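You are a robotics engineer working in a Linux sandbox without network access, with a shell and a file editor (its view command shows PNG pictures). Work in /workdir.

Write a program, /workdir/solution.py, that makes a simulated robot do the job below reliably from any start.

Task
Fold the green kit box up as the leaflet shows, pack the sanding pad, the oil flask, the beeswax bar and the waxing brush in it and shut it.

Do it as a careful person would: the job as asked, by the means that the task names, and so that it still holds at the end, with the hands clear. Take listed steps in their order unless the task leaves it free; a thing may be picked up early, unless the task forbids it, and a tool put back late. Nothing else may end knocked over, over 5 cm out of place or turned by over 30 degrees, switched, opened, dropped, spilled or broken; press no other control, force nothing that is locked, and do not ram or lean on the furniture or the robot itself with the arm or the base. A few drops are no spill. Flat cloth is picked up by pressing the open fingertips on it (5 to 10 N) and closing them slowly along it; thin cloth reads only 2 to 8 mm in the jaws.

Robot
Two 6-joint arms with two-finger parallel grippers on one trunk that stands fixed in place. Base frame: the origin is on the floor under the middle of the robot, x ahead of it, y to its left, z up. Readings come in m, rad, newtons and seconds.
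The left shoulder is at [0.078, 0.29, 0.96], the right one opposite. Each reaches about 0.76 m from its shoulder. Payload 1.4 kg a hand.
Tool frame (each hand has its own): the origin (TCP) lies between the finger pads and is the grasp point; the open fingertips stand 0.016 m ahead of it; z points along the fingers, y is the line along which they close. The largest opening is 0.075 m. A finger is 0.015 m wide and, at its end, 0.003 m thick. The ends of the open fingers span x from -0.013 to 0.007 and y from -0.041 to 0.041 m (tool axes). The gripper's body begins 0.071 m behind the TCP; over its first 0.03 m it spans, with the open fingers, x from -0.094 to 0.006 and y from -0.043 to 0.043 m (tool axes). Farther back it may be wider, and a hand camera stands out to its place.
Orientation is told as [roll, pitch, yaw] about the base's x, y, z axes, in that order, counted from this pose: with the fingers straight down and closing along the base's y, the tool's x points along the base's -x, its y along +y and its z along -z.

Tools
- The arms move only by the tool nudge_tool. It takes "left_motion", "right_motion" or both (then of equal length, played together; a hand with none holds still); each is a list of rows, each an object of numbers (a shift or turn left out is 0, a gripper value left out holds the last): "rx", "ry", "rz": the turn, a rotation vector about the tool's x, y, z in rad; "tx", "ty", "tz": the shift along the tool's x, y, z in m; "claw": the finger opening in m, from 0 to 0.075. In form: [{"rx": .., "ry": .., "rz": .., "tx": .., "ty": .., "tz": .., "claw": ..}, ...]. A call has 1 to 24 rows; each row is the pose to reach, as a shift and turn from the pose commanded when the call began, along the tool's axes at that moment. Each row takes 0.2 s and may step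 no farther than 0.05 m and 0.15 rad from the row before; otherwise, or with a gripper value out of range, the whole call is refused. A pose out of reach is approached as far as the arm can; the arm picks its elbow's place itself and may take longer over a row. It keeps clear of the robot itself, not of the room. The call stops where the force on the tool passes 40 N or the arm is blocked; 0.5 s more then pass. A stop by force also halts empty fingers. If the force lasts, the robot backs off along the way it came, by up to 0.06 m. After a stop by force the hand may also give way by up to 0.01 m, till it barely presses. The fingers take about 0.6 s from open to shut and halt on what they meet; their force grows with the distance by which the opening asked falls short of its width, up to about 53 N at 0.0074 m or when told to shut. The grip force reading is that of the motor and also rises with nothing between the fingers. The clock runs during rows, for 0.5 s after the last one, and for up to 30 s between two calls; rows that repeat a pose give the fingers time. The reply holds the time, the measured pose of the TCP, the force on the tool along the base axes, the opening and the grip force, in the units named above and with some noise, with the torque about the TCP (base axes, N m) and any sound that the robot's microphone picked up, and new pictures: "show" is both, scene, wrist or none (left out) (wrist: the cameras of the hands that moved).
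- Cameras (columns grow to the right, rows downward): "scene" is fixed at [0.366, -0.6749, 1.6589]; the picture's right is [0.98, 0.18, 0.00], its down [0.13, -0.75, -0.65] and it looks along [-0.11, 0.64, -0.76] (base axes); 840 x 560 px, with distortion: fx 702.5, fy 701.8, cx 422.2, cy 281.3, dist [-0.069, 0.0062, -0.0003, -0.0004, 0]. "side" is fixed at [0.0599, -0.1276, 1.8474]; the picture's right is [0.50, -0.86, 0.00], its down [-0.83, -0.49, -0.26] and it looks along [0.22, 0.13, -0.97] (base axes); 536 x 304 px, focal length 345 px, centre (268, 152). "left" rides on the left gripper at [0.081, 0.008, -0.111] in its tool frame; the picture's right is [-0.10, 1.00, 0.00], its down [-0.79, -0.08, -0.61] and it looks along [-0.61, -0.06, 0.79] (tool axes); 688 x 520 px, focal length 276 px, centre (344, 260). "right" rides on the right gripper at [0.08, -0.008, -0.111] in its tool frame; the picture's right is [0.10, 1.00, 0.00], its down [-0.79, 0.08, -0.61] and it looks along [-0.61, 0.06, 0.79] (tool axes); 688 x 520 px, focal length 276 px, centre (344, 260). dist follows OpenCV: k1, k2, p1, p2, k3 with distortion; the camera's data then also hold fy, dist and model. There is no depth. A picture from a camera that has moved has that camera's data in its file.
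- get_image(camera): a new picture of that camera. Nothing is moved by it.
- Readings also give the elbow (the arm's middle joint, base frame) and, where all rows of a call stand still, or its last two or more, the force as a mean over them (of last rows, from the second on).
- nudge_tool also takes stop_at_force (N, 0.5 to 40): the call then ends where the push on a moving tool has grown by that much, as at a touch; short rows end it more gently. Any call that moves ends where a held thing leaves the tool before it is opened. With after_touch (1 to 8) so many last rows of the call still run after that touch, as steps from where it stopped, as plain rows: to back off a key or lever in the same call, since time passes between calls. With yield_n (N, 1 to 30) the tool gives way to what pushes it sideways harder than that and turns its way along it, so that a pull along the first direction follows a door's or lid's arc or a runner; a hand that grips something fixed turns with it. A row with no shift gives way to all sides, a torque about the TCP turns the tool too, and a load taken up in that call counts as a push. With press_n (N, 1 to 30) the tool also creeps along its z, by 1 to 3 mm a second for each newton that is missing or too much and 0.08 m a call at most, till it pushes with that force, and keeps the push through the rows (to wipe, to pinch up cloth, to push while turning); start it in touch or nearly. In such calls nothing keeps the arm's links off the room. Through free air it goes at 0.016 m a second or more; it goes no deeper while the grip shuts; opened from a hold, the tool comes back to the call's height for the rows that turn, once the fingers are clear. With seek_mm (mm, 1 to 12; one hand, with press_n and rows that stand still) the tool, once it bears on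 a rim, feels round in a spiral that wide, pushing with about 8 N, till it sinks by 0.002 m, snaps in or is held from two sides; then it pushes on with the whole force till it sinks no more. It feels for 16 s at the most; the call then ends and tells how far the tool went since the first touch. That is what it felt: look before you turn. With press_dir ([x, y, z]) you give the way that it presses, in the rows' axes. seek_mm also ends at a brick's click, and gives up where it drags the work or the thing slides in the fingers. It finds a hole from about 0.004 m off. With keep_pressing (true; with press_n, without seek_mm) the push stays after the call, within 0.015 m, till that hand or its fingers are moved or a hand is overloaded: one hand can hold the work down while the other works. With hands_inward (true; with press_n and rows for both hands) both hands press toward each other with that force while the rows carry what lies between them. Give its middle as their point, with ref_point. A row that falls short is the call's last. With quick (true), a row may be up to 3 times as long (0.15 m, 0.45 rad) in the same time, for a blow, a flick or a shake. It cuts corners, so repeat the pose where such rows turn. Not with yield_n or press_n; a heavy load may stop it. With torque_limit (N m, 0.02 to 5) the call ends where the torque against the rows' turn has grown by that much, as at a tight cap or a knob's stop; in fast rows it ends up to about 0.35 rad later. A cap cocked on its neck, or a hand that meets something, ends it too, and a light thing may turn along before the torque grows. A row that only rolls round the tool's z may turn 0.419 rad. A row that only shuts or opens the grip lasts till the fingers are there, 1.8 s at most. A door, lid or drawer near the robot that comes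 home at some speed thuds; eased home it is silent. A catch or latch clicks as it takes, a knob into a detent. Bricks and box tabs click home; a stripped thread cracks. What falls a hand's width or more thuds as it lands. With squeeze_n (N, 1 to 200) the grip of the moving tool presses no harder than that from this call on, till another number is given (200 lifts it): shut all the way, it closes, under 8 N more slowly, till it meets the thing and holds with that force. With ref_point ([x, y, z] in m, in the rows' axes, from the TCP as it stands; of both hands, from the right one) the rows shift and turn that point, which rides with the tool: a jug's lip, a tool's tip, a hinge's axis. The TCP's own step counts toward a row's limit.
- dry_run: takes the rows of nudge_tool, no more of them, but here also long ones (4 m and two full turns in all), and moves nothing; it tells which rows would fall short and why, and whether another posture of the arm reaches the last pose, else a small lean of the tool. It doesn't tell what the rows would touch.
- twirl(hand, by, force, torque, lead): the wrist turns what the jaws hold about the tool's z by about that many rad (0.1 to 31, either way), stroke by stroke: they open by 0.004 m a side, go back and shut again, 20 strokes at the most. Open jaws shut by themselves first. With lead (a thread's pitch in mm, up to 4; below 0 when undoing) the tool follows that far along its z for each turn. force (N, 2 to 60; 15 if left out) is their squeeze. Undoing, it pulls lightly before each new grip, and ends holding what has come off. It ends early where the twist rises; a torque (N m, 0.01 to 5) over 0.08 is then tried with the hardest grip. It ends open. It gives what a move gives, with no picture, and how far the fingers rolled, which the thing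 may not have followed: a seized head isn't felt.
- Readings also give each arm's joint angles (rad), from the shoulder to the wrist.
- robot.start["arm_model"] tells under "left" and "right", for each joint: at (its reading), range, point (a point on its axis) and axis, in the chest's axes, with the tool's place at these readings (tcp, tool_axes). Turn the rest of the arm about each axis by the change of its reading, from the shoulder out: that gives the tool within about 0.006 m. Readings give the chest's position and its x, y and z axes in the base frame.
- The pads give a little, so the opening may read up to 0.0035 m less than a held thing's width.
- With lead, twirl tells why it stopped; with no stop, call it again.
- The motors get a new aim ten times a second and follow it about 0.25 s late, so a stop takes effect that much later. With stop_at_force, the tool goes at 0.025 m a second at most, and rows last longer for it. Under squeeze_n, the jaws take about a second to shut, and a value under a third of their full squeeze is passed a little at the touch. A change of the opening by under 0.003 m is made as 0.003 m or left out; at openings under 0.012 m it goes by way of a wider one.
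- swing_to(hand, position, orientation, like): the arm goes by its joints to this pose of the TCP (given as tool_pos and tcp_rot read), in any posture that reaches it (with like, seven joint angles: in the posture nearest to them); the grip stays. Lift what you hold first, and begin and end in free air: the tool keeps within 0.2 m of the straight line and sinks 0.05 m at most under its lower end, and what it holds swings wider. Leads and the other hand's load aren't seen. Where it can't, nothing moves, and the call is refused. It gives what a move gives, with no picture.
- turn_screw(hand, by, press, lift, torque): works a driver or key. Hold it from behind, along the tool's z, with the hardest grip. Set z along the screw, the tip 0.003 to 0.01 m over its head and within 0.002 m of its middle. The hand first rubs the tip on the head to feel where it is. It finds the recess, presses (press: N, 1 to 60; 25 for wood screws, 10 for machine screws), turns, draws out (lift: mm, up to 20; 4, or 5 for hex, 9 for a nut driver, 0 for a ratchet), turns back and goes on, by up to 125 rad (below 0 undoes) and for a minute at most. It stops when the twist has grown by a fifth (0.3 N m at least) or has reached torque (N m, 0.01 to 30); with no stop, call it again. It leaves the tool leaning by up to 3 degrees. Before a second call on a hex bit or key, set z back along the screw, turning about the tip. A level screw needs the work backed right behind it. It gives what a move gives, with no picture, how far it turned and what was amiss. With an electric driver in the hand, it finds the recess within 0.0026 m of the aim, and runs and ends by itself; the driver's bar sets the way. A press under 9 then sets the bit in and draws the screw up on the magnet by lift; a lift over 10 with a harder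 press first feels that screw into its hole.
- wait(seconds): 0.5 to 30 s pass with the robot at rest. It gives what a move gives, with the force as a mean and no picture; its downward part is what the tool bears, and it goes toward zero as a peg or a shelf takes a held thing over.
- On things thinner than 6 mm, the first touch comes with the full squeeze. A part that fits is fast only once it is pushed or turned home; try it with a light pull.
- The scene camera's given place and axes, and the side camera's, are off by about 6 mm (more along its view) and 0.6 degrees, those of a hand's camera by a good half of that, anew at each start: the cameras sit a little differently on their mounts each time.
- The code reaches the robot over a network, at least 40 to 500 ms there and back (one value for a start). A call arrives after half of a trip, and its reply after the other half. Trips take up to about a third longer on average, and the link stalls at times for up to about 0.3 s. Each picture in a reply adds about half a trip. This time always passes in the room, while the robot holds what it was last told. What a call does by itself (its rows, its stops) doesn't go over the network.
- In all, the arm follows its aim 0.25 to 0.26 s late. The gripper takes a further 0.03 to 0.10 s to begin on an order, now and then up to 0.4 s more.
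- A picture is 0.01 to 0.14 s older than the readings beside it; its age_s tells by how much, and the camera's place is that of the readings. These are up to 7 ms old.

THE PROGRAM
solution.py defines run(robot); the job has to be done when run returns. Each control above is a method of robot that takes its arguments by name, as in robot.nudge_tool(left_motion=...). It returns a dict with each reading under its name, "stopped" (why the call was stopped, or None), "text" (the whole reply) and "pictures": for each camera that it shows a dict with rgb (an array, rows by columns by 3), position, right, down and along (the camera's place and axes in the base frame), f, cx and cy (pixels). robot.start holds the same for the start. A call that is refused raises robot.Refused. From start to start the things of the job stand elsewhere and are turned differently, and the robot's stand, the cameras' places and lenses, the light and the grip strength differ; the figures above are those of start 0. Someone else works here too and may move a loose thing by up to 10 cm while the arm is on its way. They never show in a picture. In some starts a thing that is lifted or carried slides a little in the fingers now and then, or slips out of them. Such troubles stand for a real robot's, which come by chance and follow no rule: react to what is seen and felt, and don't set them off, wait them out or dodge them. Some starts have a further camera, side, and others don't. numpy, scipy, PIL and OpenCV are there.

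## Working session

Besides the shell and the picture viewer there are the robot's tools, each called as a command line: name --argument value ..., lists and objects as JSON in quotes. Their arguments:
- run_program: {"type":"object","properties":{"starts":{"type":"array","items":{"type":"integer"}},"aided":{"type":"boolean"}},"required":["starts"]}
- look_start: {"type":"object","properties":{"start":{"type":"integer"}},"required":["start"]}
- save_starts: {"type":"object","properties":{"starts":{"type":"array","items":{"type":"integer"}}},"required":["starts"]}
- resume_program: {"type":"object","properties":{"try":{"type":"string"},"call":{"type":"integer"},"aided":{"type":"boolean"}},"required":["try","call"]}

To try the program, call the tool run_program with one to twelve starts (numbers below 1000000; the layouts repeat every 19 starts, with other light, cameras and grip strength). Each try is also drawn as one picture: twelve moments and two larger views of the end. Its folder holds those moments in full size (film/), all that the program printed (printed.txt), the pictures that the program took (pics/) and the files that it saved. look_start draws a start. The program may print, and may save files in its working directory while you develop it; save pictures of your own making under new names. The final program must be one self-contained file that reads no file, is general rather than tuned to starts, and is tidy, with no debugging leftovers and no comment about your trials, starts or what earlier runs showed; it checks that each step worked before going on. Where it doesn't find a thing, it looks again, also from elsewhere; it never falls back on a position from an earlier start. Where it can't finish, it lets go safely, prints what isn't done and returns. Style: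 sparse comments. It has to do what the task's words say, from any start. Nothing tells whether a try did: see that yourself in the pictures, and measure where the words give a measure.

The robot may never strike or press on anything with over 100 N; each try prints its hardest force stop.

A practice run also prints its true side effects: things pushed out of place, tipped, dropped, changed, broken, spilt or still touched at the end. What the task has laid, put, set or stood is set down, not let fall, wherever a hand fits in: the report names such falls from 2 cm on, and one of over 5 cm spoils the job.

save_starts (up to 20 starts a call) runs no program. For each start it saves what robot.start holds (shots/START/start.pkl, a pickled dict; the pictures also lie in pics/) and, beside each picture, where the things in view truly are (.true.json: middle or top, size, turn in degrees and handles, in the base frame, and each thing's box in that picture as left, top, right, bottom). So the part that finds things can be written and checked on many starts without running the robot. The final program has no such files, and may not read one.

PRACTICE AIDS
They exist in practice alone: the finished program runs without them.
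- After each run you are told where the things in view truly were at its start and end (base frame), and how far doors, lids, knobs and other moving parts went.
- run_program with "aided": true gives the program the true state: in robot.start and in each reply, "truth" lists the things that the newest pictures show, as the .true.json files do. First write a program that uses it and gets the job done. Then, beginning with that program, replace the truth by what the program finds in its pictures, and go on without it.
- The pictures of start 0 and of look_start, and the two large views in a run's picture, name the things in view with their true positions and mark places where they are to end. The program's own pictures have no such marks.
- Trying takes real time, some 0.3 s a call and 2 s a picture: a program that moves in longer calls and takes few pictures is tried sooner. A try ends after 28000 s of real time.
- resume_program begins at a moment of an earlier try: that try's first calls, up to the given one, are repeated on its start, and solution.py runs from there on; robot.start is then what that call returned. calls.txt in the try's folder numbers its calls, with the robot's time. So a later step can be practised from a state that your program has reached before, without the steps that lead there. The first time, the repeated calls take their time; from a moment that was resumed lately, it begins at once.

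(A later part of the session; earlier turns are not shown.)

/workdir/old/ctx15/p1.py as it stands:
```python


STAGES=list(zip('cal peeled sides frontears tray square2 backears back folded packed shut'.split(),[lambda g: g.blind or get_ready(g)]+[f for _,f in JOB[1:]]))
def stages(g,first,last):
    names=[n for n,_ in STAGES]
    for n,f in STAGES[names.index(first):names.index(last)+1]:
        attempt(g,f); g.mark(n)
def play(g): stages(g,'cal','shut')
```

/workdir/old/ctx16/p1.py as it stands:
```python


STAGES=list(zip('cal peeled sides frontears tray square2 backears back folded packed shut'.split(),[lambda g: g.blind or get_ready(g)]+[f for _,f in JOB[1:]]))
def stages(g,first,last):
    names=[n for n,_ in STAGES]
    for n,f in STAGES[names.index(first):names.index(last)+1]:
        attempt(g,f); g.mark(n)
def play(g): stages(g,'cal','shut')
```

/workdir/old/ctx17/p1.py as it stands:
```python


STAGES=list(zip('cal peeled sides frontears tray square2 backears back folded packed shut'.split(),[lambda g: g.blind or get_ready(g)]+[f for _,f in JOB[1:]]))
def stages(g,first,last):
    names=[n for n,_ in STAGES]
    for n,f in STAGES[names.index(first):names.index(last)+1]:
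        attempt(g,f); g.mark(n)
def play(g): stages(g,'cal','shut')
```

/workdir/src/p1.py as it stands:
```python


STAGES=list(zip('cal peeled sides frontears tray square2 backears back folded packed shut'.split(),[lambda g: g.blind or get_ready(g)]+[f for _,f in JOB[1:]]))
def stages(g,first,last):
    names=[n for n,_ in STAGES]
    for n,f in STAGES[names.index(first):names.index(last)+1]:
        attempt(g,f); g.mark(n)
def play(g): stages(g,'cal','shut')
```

```bash
cd /workdir && ls && cat mk.sh res.sh && wc -l src/*.py && cat p1.py 2>/dev/null | head -80; ls src
```

```text
__pycache__
lg.sh
mk.sh
old
pics
pl.sh
res.sh
runs
sheet.py
shots
sim.py
sl.sh
solution.py
src
start0
sum.sh
tmp
tr.sh
#!/bin/bash
cd /workdir; for f in kin arm box geo eye items rig survey fold place $(ls src | grep -E '^(pack|shut|job)\.py' | sed 's/.py//' | awk '{a[$0]=1} END{split("pack shut job",o); for(i=1;i<4;i++) if(a[o[i]]) print o[i]}') dev "$@"; do cat src/$f.py; done > solution.py; python3 -m py_compile solution.py
#!/bin/bash
# res.sh RUN MARK files... : build with a saved state
f=$(ls /workdir/runs/$1*/ck_$2_*.txt); echo $f; shift 2
cd /workdir; ./mk.sh "$@"; echo "STATE = '$(cat $f)'" >> solution.py
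   134 src/arm.py
    82 src/box.py
     2 src/caldata.py
   132 src/dev.py
   368 src/eye.py
   434 src/fold.py
    59 src/geo.py
   115 src/items.py
   183 src/job.py
   103 src/kin.py
     8 src/p1.py
     5 src/p2.py
   311 src/pack.py
    94 src/place.py
   365 src/rig.py
   157 src/shut.py
   160 src/survey.py
  2712 total
arm.py
box.py
caldata.py
dev.py
eye.py
fold.py
geo.py
items.py
job.py
kin.py
p1.py
p2.py
pack.py
place.py
rig.py
shut.py
survey.py
```

```bash
cd /workdir && cat src/job.py src/dev.py src/p1.py src/p2.py
```

```text
# ---------------------------------------------------------------- the job
ON_BASE = [('base', spot) for spot in ((0, -0.03), (0, 0.03), (0, -0.05), (0, 0.05), (0, 0), (0.04, 0), (-0.04, 0))]
ON_LID = [('lid', spot) for spot in ((0.02, 0), (0, 0), (0.02, 0.03), (0.02, -0.03), (0.05, 0), (-0.015, 0))]
ON_FLAT = [('lid', (0.09, 0)), ('lid', (0.04, 0))] + ON_BASE
SHUT_TRIES = 9
WING_PLACES = (0, 0.015, -0.015)
FLAP_PLACES = (0, 0.025, -0.025, 0.048, -0.048)


def any_angle(name, top=130, least=-12):
    return [{name: angle} for angle in range(least, top, 3)]


def persist(rig, what, done, action, check, tries=6):
    """Repeats an action till the check shows that it has worked."""
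    for rig.tries in range(tries):
        if done():
            return
        try:
            action()
        except Setback as why:
            say('SETBACK', why)
            rig.clear()
        check()
    if not done():
        raise Trouble(f'could not {what}')


def lift_panel(rig, name, places, holds):
    persist(rig, 'lift the ' + name, lambda: rig.box.angles[name] > (14 if rig.tries < 2 else 9), lambda: peel(rig, [name], places, holds),
            lambda: inspect(rig, [any_angle(name, 60)]), 8)


def fold_panel(rig, name, top, enough, places, holds):
    def action():
        if rig.box.angles[name] < 9:
            peel(rig, [name], places, holds)
        else:
            fold_over(rig, name, top + 3 * rig.tries, places, holds)

    def check():
        inspect(rig, [any_angle(name)] + [any_angle(ear, 12, -39) for ear in ears_of(name)])
    lift_panel(rig, name, places, holds)
    persist(rig, 'fold the ' + name, lambda: rig.box.angles[name] > enough - 2 * max(0, rig.tries - 1), action, check)


def far_first(rig, part):
    return sorted((f'left {part}', f'right {part}'), key=lambda name: -rig.box.frames[name][0, 3])


def get_ready(rig):
    pictures = [rig.sight.prepare(name, data) for name, data in rig.robot.start['pictures'].items()]
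    if find_box(rig, pictures) < 0.6:
        seek_box(rig)
    rig.leaflet = find_leaflet(rig, pictures)
    for hand in HANDS:
        rig.travel(hand, home_pose(hand))
    rig.look('scene', 'side')
    for hand in HANDS:
        calibrate(rig, hand)
        if hand == 'right':
            find_items(rig, ITEMS)
        rig.travel(hand, home_pose(hand))
    ys = np.r_[rim(rig.box)[:, 1], [F[1, 3] for F in rig.items.values()]]
    rig.span = ys.min(), ys.max()


def lift_inner_wall(rig):
    persist(rig, 'lift the inner wall', lambda: total_of(rig, FRONT) > (13 if rig.tries < 2 else 9), lambda: peel(rig, FRONT[1:], [0, 0.012, -0.012], ON_BASE),
            lambda: inspect(rig, [[{'wall top': angle / 3, 'inner wall': angle * 2 / 3} for angle in range(-6, 70, 3)]]), 8)


def fold_side(rig, name):
    fold_panel(rig, name, 153, 80, (0, 0.03, -0.03, 0.055, -0.055), ON_BASE)


def fold_sides(rig):
    names = far_first(rig, 'side')[::1 if rig.box.pose[0, 3] < 0.42 else -1]
    for name in names:
        fold_side(rig, name)
        square_up(rig)
    for name in names:
        fold_side(rig, name)


def fold_ears(rig, end):
    for name in far_first(rig, end + ' ear')[::-1]:
        persist(rig, 'fold the ' + name, lambda: rig.box.angles[name] > 76, lambda: fold_ear(rig, name, ON_FLAT), lambda: inspect(rig, [any_angle(name, least=-39)]), 4)


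def fold_front(rig):
    shapes = [dict(zip(FRONT, angles)) for angles in product(range(0, 91, 10), (8, 25, 45), range(15, 100, 12))] + [{name: LOCKED[name] for name in FRONT}]

    def check():
        if rig.clicks < 2:
            inspect(rig, [shapes] + [any_angle(name, 140, 45) for name in ('left front ear', 'right front ear', *SIDES)])
    lift_inner_wall(rig)
    persist(rig, 'fold the front wall', lambda: total_of(rig, FRONT) > 262, lambda: roll_front(rig, ON_BASE), check, 5)


def fold_back(rig):
    def check():
        inspect(rig, [any_angle('back wall', 60), any_angle('flap', 60)])
    for name in far_first(rig, 'wing'):
        lift_panel(rig, name, WING_PLACES, ON_BASE)
    lift_panel(rig, 'flap', FLAP_PLACES, ON_BASE)
    persist(rig, 'raise the back wall', lambda: rig.box.angles['back wall'] > 9, lambda: raise_back(rig, ON_BASE), check)
    persist(rig, 'lay the lid back', lambda: rig.box.angles['back wall'] < 21.5 + 2 * rig.tries, lambda: lay_back(rig, ON_BASE), check)


def fold_lid(rig):
    """The hand that holds the lid may brush a wing outward, and such a wing would come down on the tray's rim."""
    wings = far_first(rig, 'wing')
    for _ in range(3):
        for name in wings:
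            fold_panel(rig, name, 170, 85, WING_PLACES, ON_LID)
        fold_panel(rig, 'flap', 100, 42, FLAP_PLACES, ON_LID)
        let_go(rig)
        for hand in HANDS:
            rig.travel(hand, home_pose(hand))
        inspect(rig, [any_angle('back wall', 60)])
        for name in wings:
            look_at_folds(rig, rig.worker, [name], [])
            inspect(rig, [any_angle(name, 110, 56)])
        if min(rig.box.angles[name] for name in wings) > 85:
            break


def free_back_wall(rig, least):
    """Back ears that have been brushed outward would jam the back wall."""
    for name in ('left back ear', 'right back ear'):
        def check():
            inspect(rig, [any_angle(name, 110, 50)])
        check()
        with suppress(Trouble):
            persist(rig, 'turn the ' + name + ' in', lambda: rig.box.angles[name] > (79 if rig.tries else least), lambda: fold_ear(rig, name, (), 102), check, 3)


def shut_box(rig):
    def action():
        tries = rig.tries
        if total_of(rig, BACK) > 158 and tries % 4:
            return press_lid(rig)
        square_up(rig)
        if rig.box.angles['back wall'] < 35:
            free_back_wall(rig, 90 if tries else 83)
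        rig.tries = tries
        shut_lid(rig)
    rig.items = {}
    persist(rig, 'shut the lid', lambda: total_of(rig, BACK) > 178, action, lambda: see_lid(rig), SHUT_TRIES)


def place_tray(rig):
    make_room(rig)
    square_up(rig)


JOB = (('finding the things', get_ready), ('lifting the inner wall', lift_inner_wall), ('the sides', fold_sides), ('the front ears', partial(fold_ears, end='front')),
       ('the front wall', fold_front), ('laying the box straight', place_tray), ('the back ears', partial(fold_ears, end='back')), ('the back wall', fold_back),
       ('the wings and the flap', fold_lid), ('packing', pack), ('shutting the lid', shut_box))


def attempt(rig, stage, tries=3):
    for left in reversed(range(tries)):
        try:
            return stage(rig)
        except Setback as why:
            say('SETBACK in stage', why)
            if not left:
                raise
            rig.clear()


def run(robot):
    rig = Rig(robot)
    for done, (_, stage) in enumerate(JOB):
        try:
            attempt(rig, stage)
        except Exception as why:
            print(f'Stopped: {why}. Not done: ' + ', '.join(what for what, _ in JOB[done:]) + '.')
            return rig.clear()

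import pickle, base64, zlib, time
np.set_printoptions(precision=1, suppress=True, linewidth=170)
LOG = None
def say(*a): print(*a, file=LOG, flush=True) if LOG else print(*a)
def short(n): return ''.join(w[0] for w in n.split()) if ' ' in n else n[:2]
EDGE = {(372, 185): .165}
class Spy:
    def __init__(self, robot, g): self.robot, self.g, self.start, self.Refused = robot, g, robot.start, robot.Refused; self.cmd = {h: g.arms[h].cmd for h in HANDS}
    def get_image(self, **k): r = self.robot.get_image(**k); self.g.seen(r); return r
    def wait(self, **k): r = self.robot.wait(**k); self.g.seen(r); return r
    def swing_to(self, **k):
        r = self.robot.swing_to(**k); self.g.seen(r); h = k['hand']; say('  SWING', h, r['stopped'])
        self.cmd[h] = read_pose({h + '_tool_pos': k['position'], h + '_tcp_rot': k['orientation']}, h); return r
    def nudge_tool(self, **k):
        rows = {h: [(self.cmd[h] @ frame(expm([w['r' + c] for c in 'xyz']), [w['t' + c] for c in 'xyz']), w.get('claw')) for w in k[h + '_motion']] for h in HANDS if h + '_motion' in k}
        r = self.robot.nudge_tool(**k); self.g.seen(r)
        for h in rows: self.cmd[h] = read_pose(r, h) if r['stopped'] else rows[h][-1][0]
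        self.g.record.append(dict(call=self.g.calls, rows=rows, opt={a: b for a, b in k.items() if 'motion' not in a}, reply={a: b for a, b in r.items() if a != 'pictures'}))
        if r['stopped']:
            self.cmd = {h: read_pose(r, h) for h in HANDS}
            say('  STOPPED', r['stopped'])
            for h in rows: say('  STOP call', self.g.calls, h, 'rows', len(rows[h]), 'q', deg(ik(h, read_pose(r, h))[0]), 'last', deg(ik(h, rows[h][-1][0])[0]))
        return r
def dump(g):
    d = {k: v for k, v in g.__dict__.items() if k not in ('robot', 'reply', 'arms', 'sight', 'holding', 'log', 'record')}
    s = g.holding
    d.update(arm_dicts={h: dict(a.__dict__) for h, a in g.arms.items()}, sight_dict={k: v for k, v in g.sight.__dict__.items() if k not in ('arms', 'known', 'last', 'lenses')}, hold_state=s and (s.T, s.claw, s.push, s.point))
    return pickle.dumps(d)
def restore(g, data):
    g.__dict__.update(pickle.loads(data))
    g.arms = {h: Arm.__new__(Arm) for h in HANDS}; g.sight = Sight.__new__(Sight)
    g.sight.__dict__.update(g.__dict__.pop('sight_dict'), arms=g.arms, known=(None, None), lenses={h: Lens(h, dict(f=276, cx=344, cy=260, rgb=np.zeros((520, 688), bool))) for h in HANDS})
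    for k, v in dict(items={}, wanted=None, carrying=None, worker='right', span=None).items(): g.__dict__.setdefault(k, v)
    for h, d in g.__dict__.pop('arm_dicts').items(): g.arms[h].__dict__.update(d, x=g.sight.x[Sight.PARTS[h]])
    s = g.__dict__.pop('hold_state'); g.holding = s and Step(*s)
    return g
class DevRig(Rig):
    parts = 1; verbose = True; blind = False; help = False; tries = 0; dice = np.random.default_rng(0)
    def __init__(self, robot, state=None):
        self.calls = 0; self.true = dict.fromkeys(PANELS, 0.0); self.things = {}; self.log = []
        if state: restore(self, zlib.decompress(base64.b64decode(state))); self.clicks = 0; self.reply = robot.start
        else: Rig.__init__(self, robot)
        self.record = []; self.robot = Spy(robot, self)
        self.calls -= 1; self.seen(robot.start)
    def mark(self, name):
        open(f'ck_{name}_{self.calls}.txt', 'w').write(base64.b64encode(zlib.compress(dump(self))).decode())
        say('MARK', name, self.calls, 't', self.time, self.status())
        if name in ('packed', 'shut') and 'green kit box' in self.things: say('ITEMS', *[(k.split()[1], (apply(inv(self.true_pose()), t['centre']) * 1000).round()) for k, t in self.things.items() if k in ITEMS])
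    def seen(self, r):
        self.calls += 1; self.time = r.get('time', getattr(self, 'time', 0))
        if 'click' in r['text'] or 'thud' in r['text']: say('  SOUND', [l for l in r['text'].split('\n') if 'click' in l or 'thud' in l])
        for x in r.get('truth') or []:
            if 'now' in x: self.true[x['name'][14:].replace('lid wing', 'wing').replace('lid flap', 'flap')] = x['now']
            else: self.things[x['name']] = x
        t = {x['name'][14:]: x for x in r.get('truth') or []}
        if 'back wall' not in t and not self.sight.tipped and 'centre' in t.get('lid flap', {}):
            b = rad(np.arange(0, 92, 0.5)); l, f = rad(self.true['lid']), rad(self.true['flap']); B = self.true_pose(); c = apply(inv(B), t['lid flap']['centre'])
            z = 0.0015 + .053 * np.sin(b) + .1378 * np.sin(b + l) + .0222 * np.sin(b + l + f); y = -.0741 - .053 * np.cos(b) - .1378 * np.cos(b + l) - .0222 * np.cos(b + l + f)
            self.true['back wall'] = deg(b[np.argmin((z - c[2]) ** 2 + (y - c[1]) ** 2)])
    def true_pose(self):
        b = self.things['green kit box']
        return frame(turn(EZ, b['yaw'] + 180), (*b['centre'][:2], TABLE))
    def peek(self):
        self.sight.expect({k: v for k, v in self.true.items() if k != 'base'}, 1.0)
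        if self.blind: B = self.true_pose(); self.sight.x[56:59] = B[0, 3], B[1, 3], np.arctan2(B[1, 0], B[0, 0])
    def status(self):
        if 'green kit box' not in self.things: return ''
        b = self.things['green kit box']
        return ' '.join(f'{short(k)}={v:.0f}' for k, v in self.true.items() if abs(v) > 1.5) + f" | {b['centre'][0]:.3f} {b['centre'][1]:.3f} {b['yaw']:.0f}" + (f" tilt {b['tilt']}" if b['tilt'] else '')
    def belief(self):
        b = self.box
        return ' '.join(f'{short(k)}={v:.0f}' for k, v in b.angles.items() if abs(v) > 1.5) + f" | {b.pose[0, 3]:.3f} {b.pose[1, 3]:.3f} {deg(wrap(self.sight.x[58] + np.pi)):.0f}"
    def trace(self, h, s):
        if self.verbose:
            a = self.arms[h]; B = self.box.pose[:3, :3]
            want = ' '.join(f'{short(k)}:{v:.0f}' for k, v in s.box.angles.items() if abs(v - self.box.angles[k]) > 2) if s.box else ''
            say(f'   {self.calls} {h[0]} {want} err', (apply(a.pose, s.point) - apply(s.T, s.point)) @ B * 1000, 'load', a.load(a.spring - a.q) @ B, f'w {a.width * 1000:.0f}/{-1 if s.claw is None else s.claw * 1000:.0f} g {a.grip:.0f}', self.status())
    def held_state(self):
        if self.holder:
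            a = self.arms[self.holder]; say('   holder', self.holder, 'tip err', (apply(a.pose, self.holding.point) - apply(self.holding.T, self.holding.point)) * 1000, 'load', a.load(a.spring - a.q), 'F', a.force)
    def planned(self, hand, what, option, cost, steps_of):
        tight = {}; reach = 0; self.held_state()
        for s in steps_of(option):
            c, q = self.reach_cost(hand, s.T); reach = max(reach, c); self.room_cost(hand, s, q, self.spheres(other(hand)))
            for k, v in self.tight.items(): tight[k] = min(v, tight.get(k, 1))
        say(f'{hand[0]} {what}', str(option).replace('np.float64', ''), f'cost {cost:.1f} reach {reach:.1f}', {k: round(v * 1000) for k, v in tight.items() if v < 0})
    def pictures(self, *cams):
        out = Rig.pictures(self, *cams)
        for i, p in enumerate(out): self.log.append(dict(cam=p.camera, call=self.calls - len(out) + 1 + i, state=zlib.compress(dump(self))))
        return out
    def look(self, *cams):
        tips = {h: apply(inv(self.box.pose), tip_of(self.arms[h].pose)) for h in cams if h in HANDS}
        f = max(self.sight.fit(picture) for picture in self.pictures(*cams))
        say(f'  {self.calls} look', *cams, f'{f:.2f}', *[(apply(inv(self.box.pose), tip_of(self.arms[h].pose)) - t) * 1000 for h, t in tips.items()], self.errors())
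        return f > 0.6
    def errors(self):
        if 'green kit box' not in self.things: return ''
        B = self.true_pose(); b = self.box
        return ('' if self.sight.tipped else f'pose {(b.pose[:2, 3] - B[:2, 3]) * 1000} {deg(wrap(self.sight.x[58] - np.arctan2(B[1, 0], B[0, 0]))):.1f} ') + ' '.join(f'{short(k)}:{b.angles[k]:.0f}/{v:.0f}' for k, v in self.true.items() if abs(v - b.angles[k]) > 3.5)
    def checked(self, choices, margin, views):
        b = self.box
        bad = [n for c in choices for n in c[0] if abs(sum(self.true[k] - b.angles[k] for k in c[0])) > 8]
        say('=>', self.calls, self.status(), f'|| m {margin:.0f} v{views}', self.errors(), 'BADEST' if bad else '')
        if bad and self.help: self.sight.expect({n: self.true[n] for n in bad}, 3)
    def spotted(self, found, hand):
        out = []
        for k, F in found.items():
            t = self.things.get(k)
            if t and 'green kit box' in self.things:
                D = inv(frame(turn(EZ, t['yaw']), t['centre'])) @ self.true_pose() @ inv(self.box.pose) @ F
                out.append(f"{k.split()[1]} {(D[:2, 3] * 1000).round()} {(deg(np.arctan2(D[1, 0], D[0, 0])) + 90) % (360 if 'flask' in k else 180) - 90:.0f}" + (f" tilt {t['tilt']}" if t.get('tilt') else ''))
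        say(f'  {self.calls} see', hand[0], *out)
    def true_slip(self, name, F):
        t = self.things.get(name)
        return '' if not t or 'green kit box' not in self.things else apply(inv(F) @ self.box.pose @ inv(self.true_pose()), t['centre']) * 1000
    def travel(self, h, T, claw=None):
        Rig.travel(self, h, T, claw)
        if self.travel_cost > 12: say(f'  TRAVEL {h} cost {self.travel_cost:.0f}')
    def snap(self, *cams): self.pictures(*cams)
def run(robot):
    global LOG
    LOG = open('log.txt', 'w')
    g = DevRig(robot, STATE)
    try: play(g)
    except Trouble as e: say('TROUBLE', e); print('TROUBLE', e)
    except Exception:
        import traceback; say('CRASH', traceback.format_exc())
    finally:
        say('END', g.calls, g.time, g.status())
        pickle.dump(g.log, open('log.pkl', 'wb')); pickle.dump((g.record, {h: a.__dict__ for h, a in g.arms.items()}), open('record.pkl', 'wb'))
STATE = None


STAGES=list(zip('cal peeled sides frontears tray square2 backears back folded packed shut'.split(),[lambda g: g.blind or get_ready(g)]+[f for _,f in JOB[1:]]))
def stages(g,first,last):
    names=[n for n,_ in STAGES]
    for n,f in STAGES[names.index(first):names.index(last)+1]:
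        attempt(g,f); g.mark(n)
def play(g): stages(g,'cal','shut')
SHUT_TRIES = 2
def play(g):
    g.verbose = True
    stages(g,'shut','shut')
    g.robot.wait(seconds=10); say('END', g.status())
```

```bash
cd /workdir && cat src/shut.py src/box.py
```

```text
# ---------------------------------------------------------------- shutting
SHUT = {'back wall': 88, 'lid': 94, 'flap': 86}
TUCKED = 109  # the flap's angle at which it clears the front wall
LID_SHAPES = ([{'back wall': wall, 'lid': lid, 'flap': 55} for wall, lid in product(range(13, 88, 10), range(0, 70, 10))]
              + [{**SHUT, 'lid': lid, 'flap': 55 if lid < 70 else 90} for lid in (54, 60, 66, 72, 78, 83, 88)] + [SHUT])


def shut_lid(rig, span=0.07, ajar=148):
    """One hand pushes the lid over while the other holds the tray. Then that one tucks the flap in, and the lid is pressed home.

    The first hand's second finger stands behind the back wall, or the tuck would push the box away.
    """
    wall, lid, kept = (rig.box.angles[name] for name in ('back wall', 'lid', 'flap'))
    # A lid that is bent already is not pushed till the back wall stands, or its wings would sweep the ears along.
    rest, bent = wall + lid, lid > 22 and 36 < wall < 80
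    start, way = max(138, 90 + lid) if bent else rest, rig.box.pose[:3, 1]

    def state(box, total, flap=kept):
        upright = min(88, wall + (total - rest) * (1 if bent else np.interp(lid, (0, 40), (0.88, 0.6))))
        return box.folded({'back wall': upright, 'lid': total - upright, 'flap': flap})

    def push(option, box, total, back=0.0, more=0.0, tucking=None, stance=None):
        along, tilt, lean, roll, least = option
        now = state(box, total)
        H, angle, normal = now.crease('lid'), now.angles['lid'], now.frames['lid'][:3, 2]
        slant = np.clip(193 - total, least, np.interp(total, (60, 110), (tilt, 45)))
        abreast = (span * np.sin(rad(now.angles['back wall'] + slant)) - 0.003) / np.sin(rad(max(30, angle)))
        reach = np.interp(total, (45, 95, 135, 148), (0.118, 0.055, 0.055, min(abreast, span - 0.004)))
        reach, slant, claw = stance or (reach, slant, np.interp(total, (60, 100), (0, span)))
        R = hand_axes(now.crease('back wall'), -slant, lean, roll)
        side = np.sign(-R[:, 1] @ now.crease('back wall')[:3, 0])
        T, (out, _) = against(now, 'lid', R, along, PANELS['lid'].length - reach, side, back, flank=total < 65)
        moment = resistance('lid', angle, lid) - (tucking.push @ np.cross(tip_of(tucking.T) - H[:3, 3], H[:3, 1]) if tucking else 0)
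        raising = resistance('back wall', now.angles['back wall'], wall) / (out + PANELS['back wall'].length * np.cos(rad(angle)))
        load = max(0.0, moment / max(out, 0.05), raising * (total < 135)) * (back <= 0)
        drag = -now.frames['lid'][:3, 0] * load * np.interp(total, (125, 145, 175), (0, 0.35, 0))  # so that the push doesn't slide the box
        forward = max(0.0, -(tucking.push + load * normal + drag) @ way) if tucking else 0.0
        point = (0.002, side * claw / 2 * (1 - 2 * forward / (load + forward + 1e-9)), TIP_Z)
        return Step(T @ frame(p=(0, -side * claw / 2, 0)), claw, more * normal + drag + forward * way, point, now, normal, load)

    def prop(option, angle, back=0.0):
        along, _, lean, roll, _ = option
        now = rig.box.folded({'back wall': angle})
        R = hand_axes(now.crease('back wall'), -np.interp(angle, (60, 90), (25, 35)), lean, roll)
        T, _ = against(now, 'back wall', R, along, 0.016, back=back)
        return Step(T, 0.0, box=now, normal=now.frames['back wall'][:3, 2], load=(back <= 0) * resistance('back wall', angle + 1, wall) / 0.045)

    def tuck(option, total, flap, back=0.0):
        along, tilt, lean, roll = option
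        now = state(rig.box, total, flap)
        T, _ = against(now, 'flap', hand_axes(now.crease('front wall'), -tilt, lean, roll), along, 0.014, back=back, flank=False)
        return Step(T, 0.0, now.frames['flap'][:3, 2] * resistance('flap', flap, kept) / 0.043, box=now)

    def squeeze(stages):
        tucks = [tuck(poke, total, flap) for total, flap in stages]
        rig.arms[hand].bias = free
        rig.follow(hand, [push(option, held, total + ajar - seen, tucking=step) for (total, _), step in zip(stages, tucks)], limit=9, along=tucks)
        return tucks[-1]

    def look():
        rig.sight.loosen(0.006)
        rig.look('scene', helper)

    def steps_of(option):
        first = [prop(option, wall, 0.012), prop(option, 90)] if bent else [push(option, rig.box, rest, 0.012)]
        return first + [push(option, rig.box, total, more=8 * (total > 180)) for total in (45, 65, 90, 120, 150, 170, 182) if total > start]

    options = [((along / 0.03) ** 2 + ((tilt - (50 if rest > 9 else 62)) / 15) ** 2 + (lean / 25) ** 2 + (least - 23) / 8, (along, tilt, lean, roll, least))
               for along, tilt, lean, roll, least in product((0, 0.025, -0.025), (50, 40, 62), (0, 15, -15, 30, -30), (0, 180), (23, 31))]
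    hand, option = assign(rig, 'shut the lid', options, steps_of)
    helper, ajar = other(hand), max(ajar, start + 2)
    options = [((along / 0.025) ** 2 + ((tilt - 40) / 15) ** 2 + (lean / 30) ** 2 + (roll % 90 != 0) * 0.3 + rig.tries * rig.dice.random(), (along, tilt, lean, roll))
               for along, tilt, lean, roll in product((0, 0.02, -0.02), (45, 35, 25, 15), (0, 15, -15, 30, -30, 42, -42), range(0, 360, 45))]
    poke, cost = rig.choose(helper, options, lambda o: [tuck(o, ajar, kept, 0.012), tuck(o, 165, TUCKED)], rig.swept(hand, steps_of(option)[-3:-1]), 400)
    if poke is None:
        raise Setback('no way to tuck the flap in')
    say(f'{helper[0]} tuck', poke, f'cost {cost:.1f}')

    if rest < 140:
        hold_rim(rig, helper, [steps_of(option)[0]] + [push(option, rig.box, total) for total in (min(start, 130), 143)])
    approach(rig, hand, lambda: steps_of(option)[0].T, steps_of(option)[0].claw)
    if bent:
        rig.follow(hand, [prop(option, angle) for angle in np.linspace(wall, 98, 7)], limit=6)
        rig.ease(hand, [Step(shifted(prop(option, 94).T, z * EZ)) for z in (0.005, 0.012, 0.02, 0.028, 0.028)])
        stances = [(reach, 26, 0.0) for reach in (0.02, 0.03, 0.04, 0.05)] + [(0.055, 26, claw) for claw in np.linspace(0, span, 6)] + [(0.055, 35, span)]
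        rig.send({hand: [push(option, rig.box, start, more=2, stance=stance) for stance in stances]})
    free = rig.arms[hand].bias
    rig.follow(hand, [push(option, rig.box, total) for total in np.r_[np.linspace(start, ajar, int((ajar - start) / 9) + 2)[1:], ajar]], limit=7)
    rig.sight.expect({name: state(rig.box, ajar).angles[name] for name in BACK}, 4)
    let_go(rig, 0)
    rig.travel(helper, shifted(tuck(poke, ajar, kept, 0.012).T, 0.02 * way), 0.0)
    look()
    held, seen = rig.box, np.clip(total_of(rig, BACK), ajar - 8, ajar + 8)
    rig.follow(helper, [tuck(poke, seen, kept, back) for back in (0.012, 0.004)], limit=2)
    squeeze([(seen, flap) for flap in np.linspace(kept, TUCKED, 6)[1:]])
    rig.sight.expect({'flap': TUCKED}, 6)
    look()
    tucking = squeeze([(total, TUCKED) for total in np.linspace(seen, 170, 8)])
    rig.ease(helper, [Step(shifted(tucking.T, d * (way + EZ)), None, part * tucking.push) for d, part in ((0, 0.5), (0.002, 0), (0.012, 0), (0.025, 0), (0.04, 0))],
             along={hand: [push(option, held, 171 + ajar - seen)]})
    rig.ease(hand, [push(option, held, total, more=more) for total, more in ((174, 3), (177, 5), (180, 7), (182, 8), (182, 9), (182, 9))])
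    last = push(option, held, 182)
    rig.trace(hand, last)
    rig.send({hand: [push(option, held, 182, more=more) for more in (6, 3, 0)] + [Step(shifted(last.T, d * (EZ - 0.5 * way))) for d in (0.008, 0.02, 0.04, 0.06)]})
    rig.sight.expect(SHUT, 4)


def hold_rim(rig, hand, steps):
    """Holds the tray down, clear of the other hand's steps. The fingers' sloping backs lie across the front wall, so that they can't slip off."""
    ahead, (real, told) = deg(np.arctan2(*rig.box.pose[1::-1, 1])), rig.swept(other(hand), steps)
    options = [((along / 0.04) ** 2 + (swing / 25) ** 2 + ((lean - 40) / 8) ** 2 + rig.tries * rig.dice.random(), ('wall top', (0.018, along), ahead + swing, lean, 0))
               for along, swing, lean in product((0, 0.03, -0.03), (0, 15, -15, 30, -30, 42, -42), (40, 33, 46))]
    hold, cost = rig.choose(hand, options, lambda o: hold_steps(rig.box, o), (np.vstack([real, swept_card([step.box for step in steps])]), told), 400)
    if hold is None:
        raise Setback('no way to hold the tray')
    say(f'{hand[0]} hold', hold, f'cost {cost:.1f}')
    take_hold(rig, hand, hold)


def press_lid(rig):
    """Presses a lid home that stands ajar with its flap inside."""
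    rest = rig.box.angles['lid']

    def pressing(option, angle, down=0.0, lift=0.0):
        now = rig.box.folded({'lid': angle})
        step = hold_steps(now, option, down)[0]
        return Step(shifted(step.T, lift * EZ), 0.0, step.push, step.point, now)

    options = [pair for hand in HANDS for pair in hold_options(hand, rig.box, [('lid', (out, along)) for out in (0.11, 0.085) for along in (0, 0.03, -0.03)])]
    hand, option = assign(rig, 'press the lid', options, lambda o: [pressing(o, rest, 0, 0.015), pressing(o, 94, 12)])
    rig.travel(hand, pressing(option, rest, 0, 0.025).T, 0.0)
    rig.send({hand: [pressing(option, angle, 4) for angle in np.linspace(rest, 94, 5)] + [pressing(option, 94, down) for down in (8, 12 + 2 * rig.tries)]}, rest=1)
    rig.trace(hand, pressing(option, 94))
    rig.ease(hand, [pressing(option, 94, down) for down in (8, 4)] + [pressing(option, 94, 0, lift) for lift in (0, 0.02, 0.05)])


def see_lid(rig):
    """With the hands away, measures how the lid stands by the box's outline: from the fixed cameras, then also from near by."""
    rig.clear()
    pictures = rig.pictures(*ALL_CAMERAS)
    rig.sight.match_outline(pictures, LID_SHAPES)
    target, hand = apply(rig.box.pose, (0, 0, 0.05)), HANDS[int(rig.box.pose[1, 3] < 0)]

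    def poorness(C):
        way = unit(target - C[:3, 3]) @ rig.box.pose[:3, :3]
        return 15 * abs(way[2] + 0.6) + 6 * abs(way[1])
    with suppress(Setback):
        look_at(rig, hand, target, poorness, (0.12, 0.17))
        pictures += rig.pictures(hand, 'scene')
        rig.sight.match_outline(pictures, LID_SHAPES)
    if rig.box.angles['lid'] < 70:
        wall, lid = (rig.box.angles[name] for name in BACK)
        rig.sight.match_outline(pictures, [{'back wall': wall + a, 'lid': lid + b, 'flap': flap} for a, b, flap in product((0, 4, -4), (0, 5, -5), (55, 70, 85))])
    rig.worker = hand
    rig.checked([LID_SHAPES], 0, 0)


# ---------------------------------------------------------------- the box
# Flat, in mm: the base's middle is the origin, the front wall lies toward +y and the lid toward -y.
TABLE = 0.74
CARD = 0.003


def panel_table():
    """For each panel: its parent, a point of its crease, the way it runs from there, and its outline."""
    def rect(x0, x1, y0, y1):
        return [(x0, y0), (x1, y0), (x1, y1), (x0, y1)]
    wing = [(87.1, -134), (96, -136), (105.5, -142.3), (114.5, -152.8), (123.3, -166.5), (131.8, -183), (131.8, -242.4), (87.1, -259.5)]
    ear = [(95, 70.8), (142.6, 70.8), (142.6, 112), (132.7, 131), (95, 131)]
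    table = {
        'base': (None, (0, 0), (1, 0), rect(-91.5, 91.5, -74.1, 74.1)),
        'front wall': ('base', (0, 74.1), (0, 1), rect(-92.8, 92.8, 74.1, 127)),
        'wall top': ('front wall', (0, 127), (0, 1), rect(-88.8, 88.8, 127, 134)),
        'inner wall': ('wall top', (0, 134), (0, 1), [(-88.6, 134), (88.6, 134), (85.3, 186), (-85.3, 186)]),
        'back wall': ('base', (0, -74.1), (0, -1), rect(-91.8, 91.8, -127.1, -74.1)),
        'lid': ('back wall', (0, -127.1), (0, -1), rect(-87.3, 87.3, -264.9, -127.1)),
        'flap': ('lid', (0, -264.9), (0, -1), [(-82, -264.9), (82, -264.9), (71.5, -309.4), (-71.5, -309.4)])}
    for s, name in ((1, 'left'), (-1, 'right')):
        table[name + ' side'] = ('base', (91.5 * s, 0), (s, 0), rect(91.5 * s, 144.6 * s, -72.2, 72.2))
        table[name + ' wing'] = ('lid', (87.1 * s, -212), (s, 0), [(x * s, y) for x, y in wing])
        for t, end in ((1, 'front'), (-1, 'back')):
            table[f'{name} {end} ear'] = (name + ' side', (118.8 * s, 70.8 * t), (0, t), [(x * s, y * t) for x, y in ear])
    return table


class Panel:
    """Its own frame lies in the crease, x running out along the card and z out of its inner face."""

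    def __init__(self, parent, pivot, out, outline):
        self.parent = parent
        self.flat = frame(np.c_[[*out, 0], [-out[1], out[0], 0], EZ], np.r_[pivot, 1.5] / 1000)
        self.outline = apply(inv(self.flat), np.c_[outline, np.full(len(outline), 1.5)] / 1000)
        self.low, self.high = self.outline.min(0) - EZ * CARD / 2, self.outline.max(0) + EZ * CARD / 2
        self.length, self.width = self.high[0], self.high[1] - self.low[1]


PANELS = {name: Panel(*entry) for name, entry in panel_table().items()}
LINKS = {name: inv(PANELS[p.parent].flat) @ p.flat if p.parent else p.flat for name, p in PANELS.items()}
SIDES = ('left side', 'right side')
FRONT = ('front wall', 'wall top', 'inner wall')
BACK = ('back wall', 'lid')
LOCKED = {'front wall': 90, 'wall top': 85, 'inner wall': 95, 'left side': 89, 'right side': 89, 'left front ear': 90, 'right front ear': 90}


def bend(angle):
    c, s = np.cos(rad(angle)), np.sin(rad(angle))
    return frame([[c, 0, -s], [0, 1, 0], [s, 0, c]])


def kept_angle(angle):
    """What a crease keeps of a fold."""
    return max(0.0, 0.56 * (angle - 12), 0.65 * angle - 14.4)


class Box:
    def __init__(self, pose, angles=None):
        self.pose, self.angles = pose, dict(angles or dict.fromkeys(PANELS, 0.0))
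        self.frames = {}
        for name, panel in PANELS.items():
            self.frames[name] = self.frames.get(panel.parent, pose) @ LINKS[name] @ bend(self.angles[name])

    def folded(self, angles):
        return Box(self.pose, {**self.angles, **angles})

    def moved(self, pose):
        return Box(pose, self.angles)

    def crease(self, name):
        return self.frames[PANELS[name].parent] @ LINKS[name]

    def gaps(self, spheres, names=PANELS):
        out = np.full(len(spheres), 1.0)
        for name in names:
            F, panel = self.frames[name], PANELS[name]
            p = (spheres[:, :3] - F[:3, 3]) @ F[:3, :3]
            out = np.minimum(out, np.linalg.norm(p - np.clip(p, panel.low, panel.high), axis=1))
        return out - spheres[:, 3]
```

```bash
cd /workdir && ./mk.sh p1 && mkdir -p old/ctx18 && cp src/*.py old/ctx18/ && tail -3 solution.py
```

```text
    for n,f in STAGES[names.index(first):names.index(last)+1]:
        attempt(g,f); g.mark(n)
def play(g): stages(g,'cal','shut')
```

run_program --starts '[76,77,78,79,81,83,86,88,90,92,93,94]' --aided true

```text
start 76: the program ran to its end; ended at 1394 s after 856 calls; force stops 2, the hardest at 52 N; side effects: none; picture: runs/052_start76/film.png
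truly, at the start (base frame, m): green kit box middle [0.372, 0.185, 0.741], turned 178.0 degrees; sanding pad middle [0.345, -0.188, 0.749], turned 46.0 degrees; green kit box inside top [0.372, 0.183, 0.743], turned 178.0 degrees; oil flask middle [0.447, -0.19, 0.749], turned -93.0 degrees; beeswax bar middle [0.565, -0.154, 0.749], turned -83.0 degrees; waxing brush middle [0.233, -0.119, 0.749], turned 127.0 degrees; green kit box back wall middle [0.369, 0.084, 0.741], turned to -0.0 degrees (shut 90.0, open 0.0); green kit box right back ear middle [0.251, 0.089, 0.741], turned to 0.0 degrees (shut 90.0, open 0.0); green kit box right side middle [0.254, 0.189, 0.741], turned to -0.0 degrees (shut 90.0, open 0.0); green kit box lid flap middle [0.362, -0.102, 0.741], turned to 0.0 degrees (shut 90.0, open 0.0); green kit box lid middle [0.366, -0.011, 0.741], turned to 0.0 degrees (shut 90.0, open 0.0); green kit box right lid wing middle [0.258, -0.011, 0.741], turned to 0.0 degrees (shut 90.0, open 0.0); green kit box left back ear middle [0.487, 0.081, 0.741], turned to 0.0 degrees (shut 90.0, open 0.0); green kit box front wall middle [0.376, 0.286, 0.741], turned to -0.0 degrees (shut 90.0, open 0.0); green kit box right front ear middle [0.258, 0.289, 0.741], turned to -0.0 degrees (shut 90.0, open 0.0); green kit box left side middle [0.49, 0.181, 0.741], turned to -0.0 degrees (shut 90.0, open 0.0)
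truly, at the end (base frame, m): green kit box lid middle [0.359, 0.137, 0.791], turned to 94.9 degrees (shut 90.0, open 0.0); green kit box right lid wing middle [0.273, 0.139, 0.771], turned to 93.8 degrees (shut 90.0, open 0.0); green kit box right side middle [0.267, 0.144, 0.768], turned to 89.7 degrees (shut 90.0, open 0.0); green kit box wall top middle [0.359, 0.216, 0.795], turned to 82.4 degrees (shut 90.0, open 0.0); green kit box right back ear middle [0.297, 0.073, 0.768], turned to 89.7 degrees (shut 90.0, open 0.0); green kit box inner wall middle [0.359, 0.212, 0.769], turned to 96.8 degrees (shut 90.0, open 0.0); green kit box lid flap middle [0.359, 0.207, 0.766], turned to 84.8 degrees (shut 90.0, open 0.0); green kit box back wall middle [0.359, 0.069, 0.768], turned to 87.8 degrees (shut 90.0, open 0.0); green kit box front wall middle [0.359, 0.219, 0.768], turned to 89.5 degrees (shut 90.0, open 0.0); green kit box left lid wing middle [0.447, 0.14, 0.771], turned to 88.1 degrees (shut 90.0, open 0.0); green kit box left side middle [0.451, 0.145, 0.768], turned to 89.7 degrees (shut 90.0, open 0.0); leaflet middle [0.644, 0.121, 0.873], turned -89.0 degrees
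truly, parts that move: green kit box back wall turns from 90 (shut) to 0 (open) degrees: -0 at the start, -1.6 to 90.5 on the way, 87.8 at the end; green kit box right back ear turns from 90 (shut) to 0 (open) degrees: 0 at the start, -22 to 162.6 on the way, 89.7 at the end; green kit box right side turns from 90 (shut) to 0 (open) degrees: -0 at the start, -0 to 144.9 on the way, 89.7 at the end; green kit box lid flap turns from 90 (shut) to 0 (open) degrees: 0 at the start, -6.4 to 111.8 on the way, 84.8 at the end; green kit box lid turns from 90 (shut) to 0 (open) degrees: 0 at the start, -0.2 to 95 on the way, 94.9 at the end; green kit box right lid wing turns from 90 (shut) to 0 (open) degrees: 0 at the start, 0 to 172 on the way, 93.8 at the end; green kit box left back ear turns from 90 (shut) to 0 (open) degrees: 0 at the start, -24.7 to 156.9 on the way, 89.7 at the end; green kit box front wall turns from 90 (shut) to 0 (open) degrees: -0 at the start, -0.1 to 90.6 on the way, 89.5 at the end

start 77: the program ran to its end; ended at 1580 s after 931 calls; force stops 0; side effects: none; picture: runs/052_start77/film.png
truly, at the start (base frame, m): green kit box middle [0.389, 0.067, 0.741], turned -161.0 degrees; sanding pad middle [0.278, -0.318, 0.749], turned -23.0 degrees; green kit box inside top [0.389, 0.065, 0.743], turned -161.0 degrees; oil flask middle [0.539, -0.292, 0.749], turned -16.0 degrees; beeswax bar middle [0.702, -0.311, 0.749], turned 175.0 degrees; waxing brush middle [0.277, -0.243, 0.749], turned -13.0 degrees; green kit box right side middle [0.277, 0.029, 0.741], turned to -0.0 degrees (shut 90.0, open 0.0); green kit box right back ear middle [0.309, -0.066, 0.741], turned to 0.0 degrees (shut 90.0, open 0.0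); green kit box right lid wing middle [0.351, -0.156, 0.741], turned to 0.0 degrees (shut 90.0, open 0.0); green kit box right front ear middle [0.245, 0.124, 0.741], turned to -0.0 degrees (shut 90.0, open 0.0); green kit box back wall middle [0.421, -0.029, 0.741], turned to -0.0 degrees (shut 90.0, open 0.0); green kit box lid flap middle [0.48, -0.205, 0.741], turned to 0.0 degrees (shut 90.0, open 0.0); green kit box lid middle [0.451, -0.119, 0.741], turned to 0.0 degrees (shut 90.0, open 0.0); green kit box front wall middle [0.356, 0.162, 0.741], turned to -0.0 degrees (shut 90.0, open 0.0); green kit box wall top middle [0.347, 0.191, 0.741], turned to -0.0 degrees (shut 90.0, open 0.0); green kit box inner wall middle [0.337, 0.219, 0.741], turned to -0.0 degrees (shut 90.0, open 0.0)
truly, at the end (base frame, m): green kit box middle [0.394, 0.148, 0.741], turned -177.0 degrees; green kit box inside top [0.394, 0.146, 0.743], turned -177.0 degrees; green kit box wall top middle [0.391, 0.219, 0.795], turned to 83.1 degrees (shut 90.0, open 0.0); green kit box right side middle [0.303, 0.143, 0.768], turned to 89.7 degrees (shut 90.0, open 0.0); green kit box right lid wing middle [0.308, 0.139, 0.771], turned to 92.7 degrees (shut 90.0, open 0.0); green kit box inner wall middle [0.391, 0.215, 0.769], turned to 96.0 degrees (shut 90.0, open 0.0); green kit box front wall middle [0.391, 0.222, 0.768], turned to 89.5 degrees (shut 90.0, open 0.0); green kit box lid flap middle [0.391, 0.21, 0.766], turned to 84.9 degrees (shut 90.0, open 0.0); green kit box lid middle [0.394, 0.141, 0.791], turned to 94.9 degrees (shut 90.0, open 0.0); green kit box back wall middle [0.398, 0.073, 0.768], turned to 87.8 degrees (shut 90.0, open 0.0); green kit box left side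 middle [0.486, 0.152, 0.768], turned to 89.7 degrees (shut 90.0, open 0.0); duster middle [0.377, 0.471, 0.759], its own corners [[0.352, 0.508, 0.741], [0.337, 0.419, 0.741], [0.408, 0.457, 0.741], [0.473, 0.507, 0.748]], 21% lying open; tray middle [0.58, 0.47, 0.754], turned -90.0 degrees; leaflet middle [0.692, 0.02, 0.873], turned -90.0 degrees
truly, parts that move: green kit box right side turns from 90 (shut) to 0 (open) degrees: -0 at the start, -0 to 145.7 on the way, 89.7 at the end; green kit box right back ear turns from 90 (shut) to 0 (open) degrees: 0 at the start, -25.1 to 162.9 on the way, 89.7 at the end; green kit box right lid wing turns from 90 (shut) to 0 (open) degrees: 0 at the start, 0 to 171.4 on the way, 92.7 at the end; green kit box right front ear turns from 90 (shut) to 0 (open) degrees: -0 at the start, -25.2 to 160.6 on the way, 89.6 at the end; green kit box back wall turns from 90 (shut) to 0 (open) degrees: -0 at the start, -0.3 to 90.5 on the way, 87.8 at the end; green kit box lid flap turns from 90 (shut) to 0 (open) degrees: 0 at the start, -2 to 122.4 on the way, 84.9 at the end; green kit box lid turns from 90 (shut) to 0 (open) degrees: 0 at the start, -1.1 to 94.9 on the way, 94.9 at the end; green kit box front wall turns from 90 (shut) to 0 (open) degrees: -0 at the start, -0.1 to 90.6 on the way, 89.5 at the end

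start 78: the program ran to its end; ended at 1589 s after 906 calls; force stops 0; side effects: none; picture: runs/052_start78/film.png
truly, at the start (base frame, m): green kit box middle [0.373, 0.142, 0.741], turned 163.0 degrees; sanding pad middle [0.223, -0.193, 0.749], turned -21.0 degrees; green kit box inside top [0.372, 0.141, 0.743], turned 163.0 degrees; oil flask middle [0.319, -0.263, 0.749], turned -15.0 degrees; beeswax bar middle [0.652, -0.262, 0.749], turned -147.0 degrees; waxing brush middle [0.446, -0.191, 0.749], turned -17.0 degrees; green kit box right back ear middle [0.231, 0.081, 0.741], turned to 0.0 degrees (shut 90.0, open 0.0); green kit box back wall middle [0.343, 0.046, 0.741], turned to -0.0 degrees (shut 90.0, open 0.0); green kit box right lid wing middle [0.212, -0.017, 0.741], turned to 0.0 degrees (shut 90.0, open 0.0); green kit box right side middle [0.26, 0.177, 0.741], turned to -0.0 degrees (shut 90.0, open 0.0); green kit box lid middle [0.315, -0.045, 0.741], turned to 0.0 degrees (shut 90.0, open 0.0); green kit box lid flap middle [0.288, -0.132, 0.741], turned to 0.0 degrees (shut 90.0, open 0.0); green kit box left back ear middle [0.456, 0.012, 0.741], turned to 0.0 degrees (shut 90.0, open 0.0); green kit box left lid wing middle [0.417, -0.08, 0.741], turned to 0.0 degrees (shut 90.0, open 0.0); green kit box right front ear middle [0.289, 0.272, 0.741], turned to -0.0 degrees (shut 90.0, open 0.0); green kit box front wall middle [0.402, 0.239, 0.741], turned to -0.0 degrees (shut 90.0, open 0.0)
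truly, at the end (base frame, m): green kit box middle [0.374, 0.177, 0.741], turned 180.0 degrees; sanding pad middle [0.406, 0.205, 0.771], turned -176.0 degrees; green kit box inside top [0.374, 0.176, 0.743], turned 180.0 degrees; oil flask middle [0.429, 0.2, 0.752], turned 1.0 degrees; beeswax bar middle [0.652, -0.262, 0.749], turned -147.0 degrees; waxing brush middle [0.43, 0.148, 0.752], turned 0.0 degrees; green kit box wall top middle [0.375, 0.248, 0.795], turned to 81.4 degrees (shut 90.0, open 0.0); green kit box front wall middle [0.375, 0.252, 0.768], turned to 89.5 degrees (shut 90.0, open 0.0); green kit box inner wall middle [0.375, 0.244, 0.769], turned to 97.8 degrees (shut 90.0, open 0.0); green kit box left side middle [0.466, 0.177, 0.768], turned to 88.8 degrees (shut 90.0, open 0.0); tray middle [0.53, 0.47, 0.754], turned -90.0 degrees; duster middle [0.327, 0.471, 0.759], its own corners [[0.302, 0.508, 0.741], [0.287, 0.419, 0.741], [0.358, 0.457, 0.741], [0.423, 0.507, 0.748]], 21% lying open; green kit box left back ear middle [0.437, 0.103, 0.769], turned to 83.6 degrees (shut 90.0, open 0.0); green kit box right side middle [0.282, 0.177, 0.768], turned to 88.9 degrees (shut 90.0, open 0.0); green kit box right back ear middle [0.311, 0.103, 0.769], turned to 83.6 degrees (shut 90.0, open 0.0); green kit box lid flap middle [0.374, -0.096, 0.791], turned to 53.8 degrees (shut 90.0, open 0.0)
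truly, parts that move: green kit box right back ear turns from 90 (shut) to 0 (open) degrees: 0 at the start, -19.8 to 161.2 on the way, 83.6 at the end; green kit box back wall turns from 90 (shut) to 0 (open) degrees: -0 at the start, -0.4 to 84.7 on the way, 10.4 at the end; green kit box right lid wing turns from 90 (shut) to 0 (open) degrees: 0 at the start, 0 to 172 on the way, 99.8 at the end; green kit box right side turns from 90 (shut) to 0 (open) degrees: -0 at the start, -0 to 143.8 on the way, 88.9 at the end; green kit box lid turns from 90 (shut) to 0 (open) degrees: 0 at the start, -2.1 to 2.9 on the way, -1.9 at the end; green kit box lid flap turns from 90 (shut) to 0 (open) degrees: 0 at the start, -11.5 to 100.6 on the way, 53.8 at the end; green kit box left back ear turns from 90 (shut) to 0 (open) degrees: 0 at the start, -9.6 to 157.4 on the way, 83.6 at the end; green kit box left lid wing turns from 90 (shut) to 0 (open) degrees: 0 at the start, 0 to 167.7 on the way, 76.5 at the end
TROUBLE could not find the oil flask

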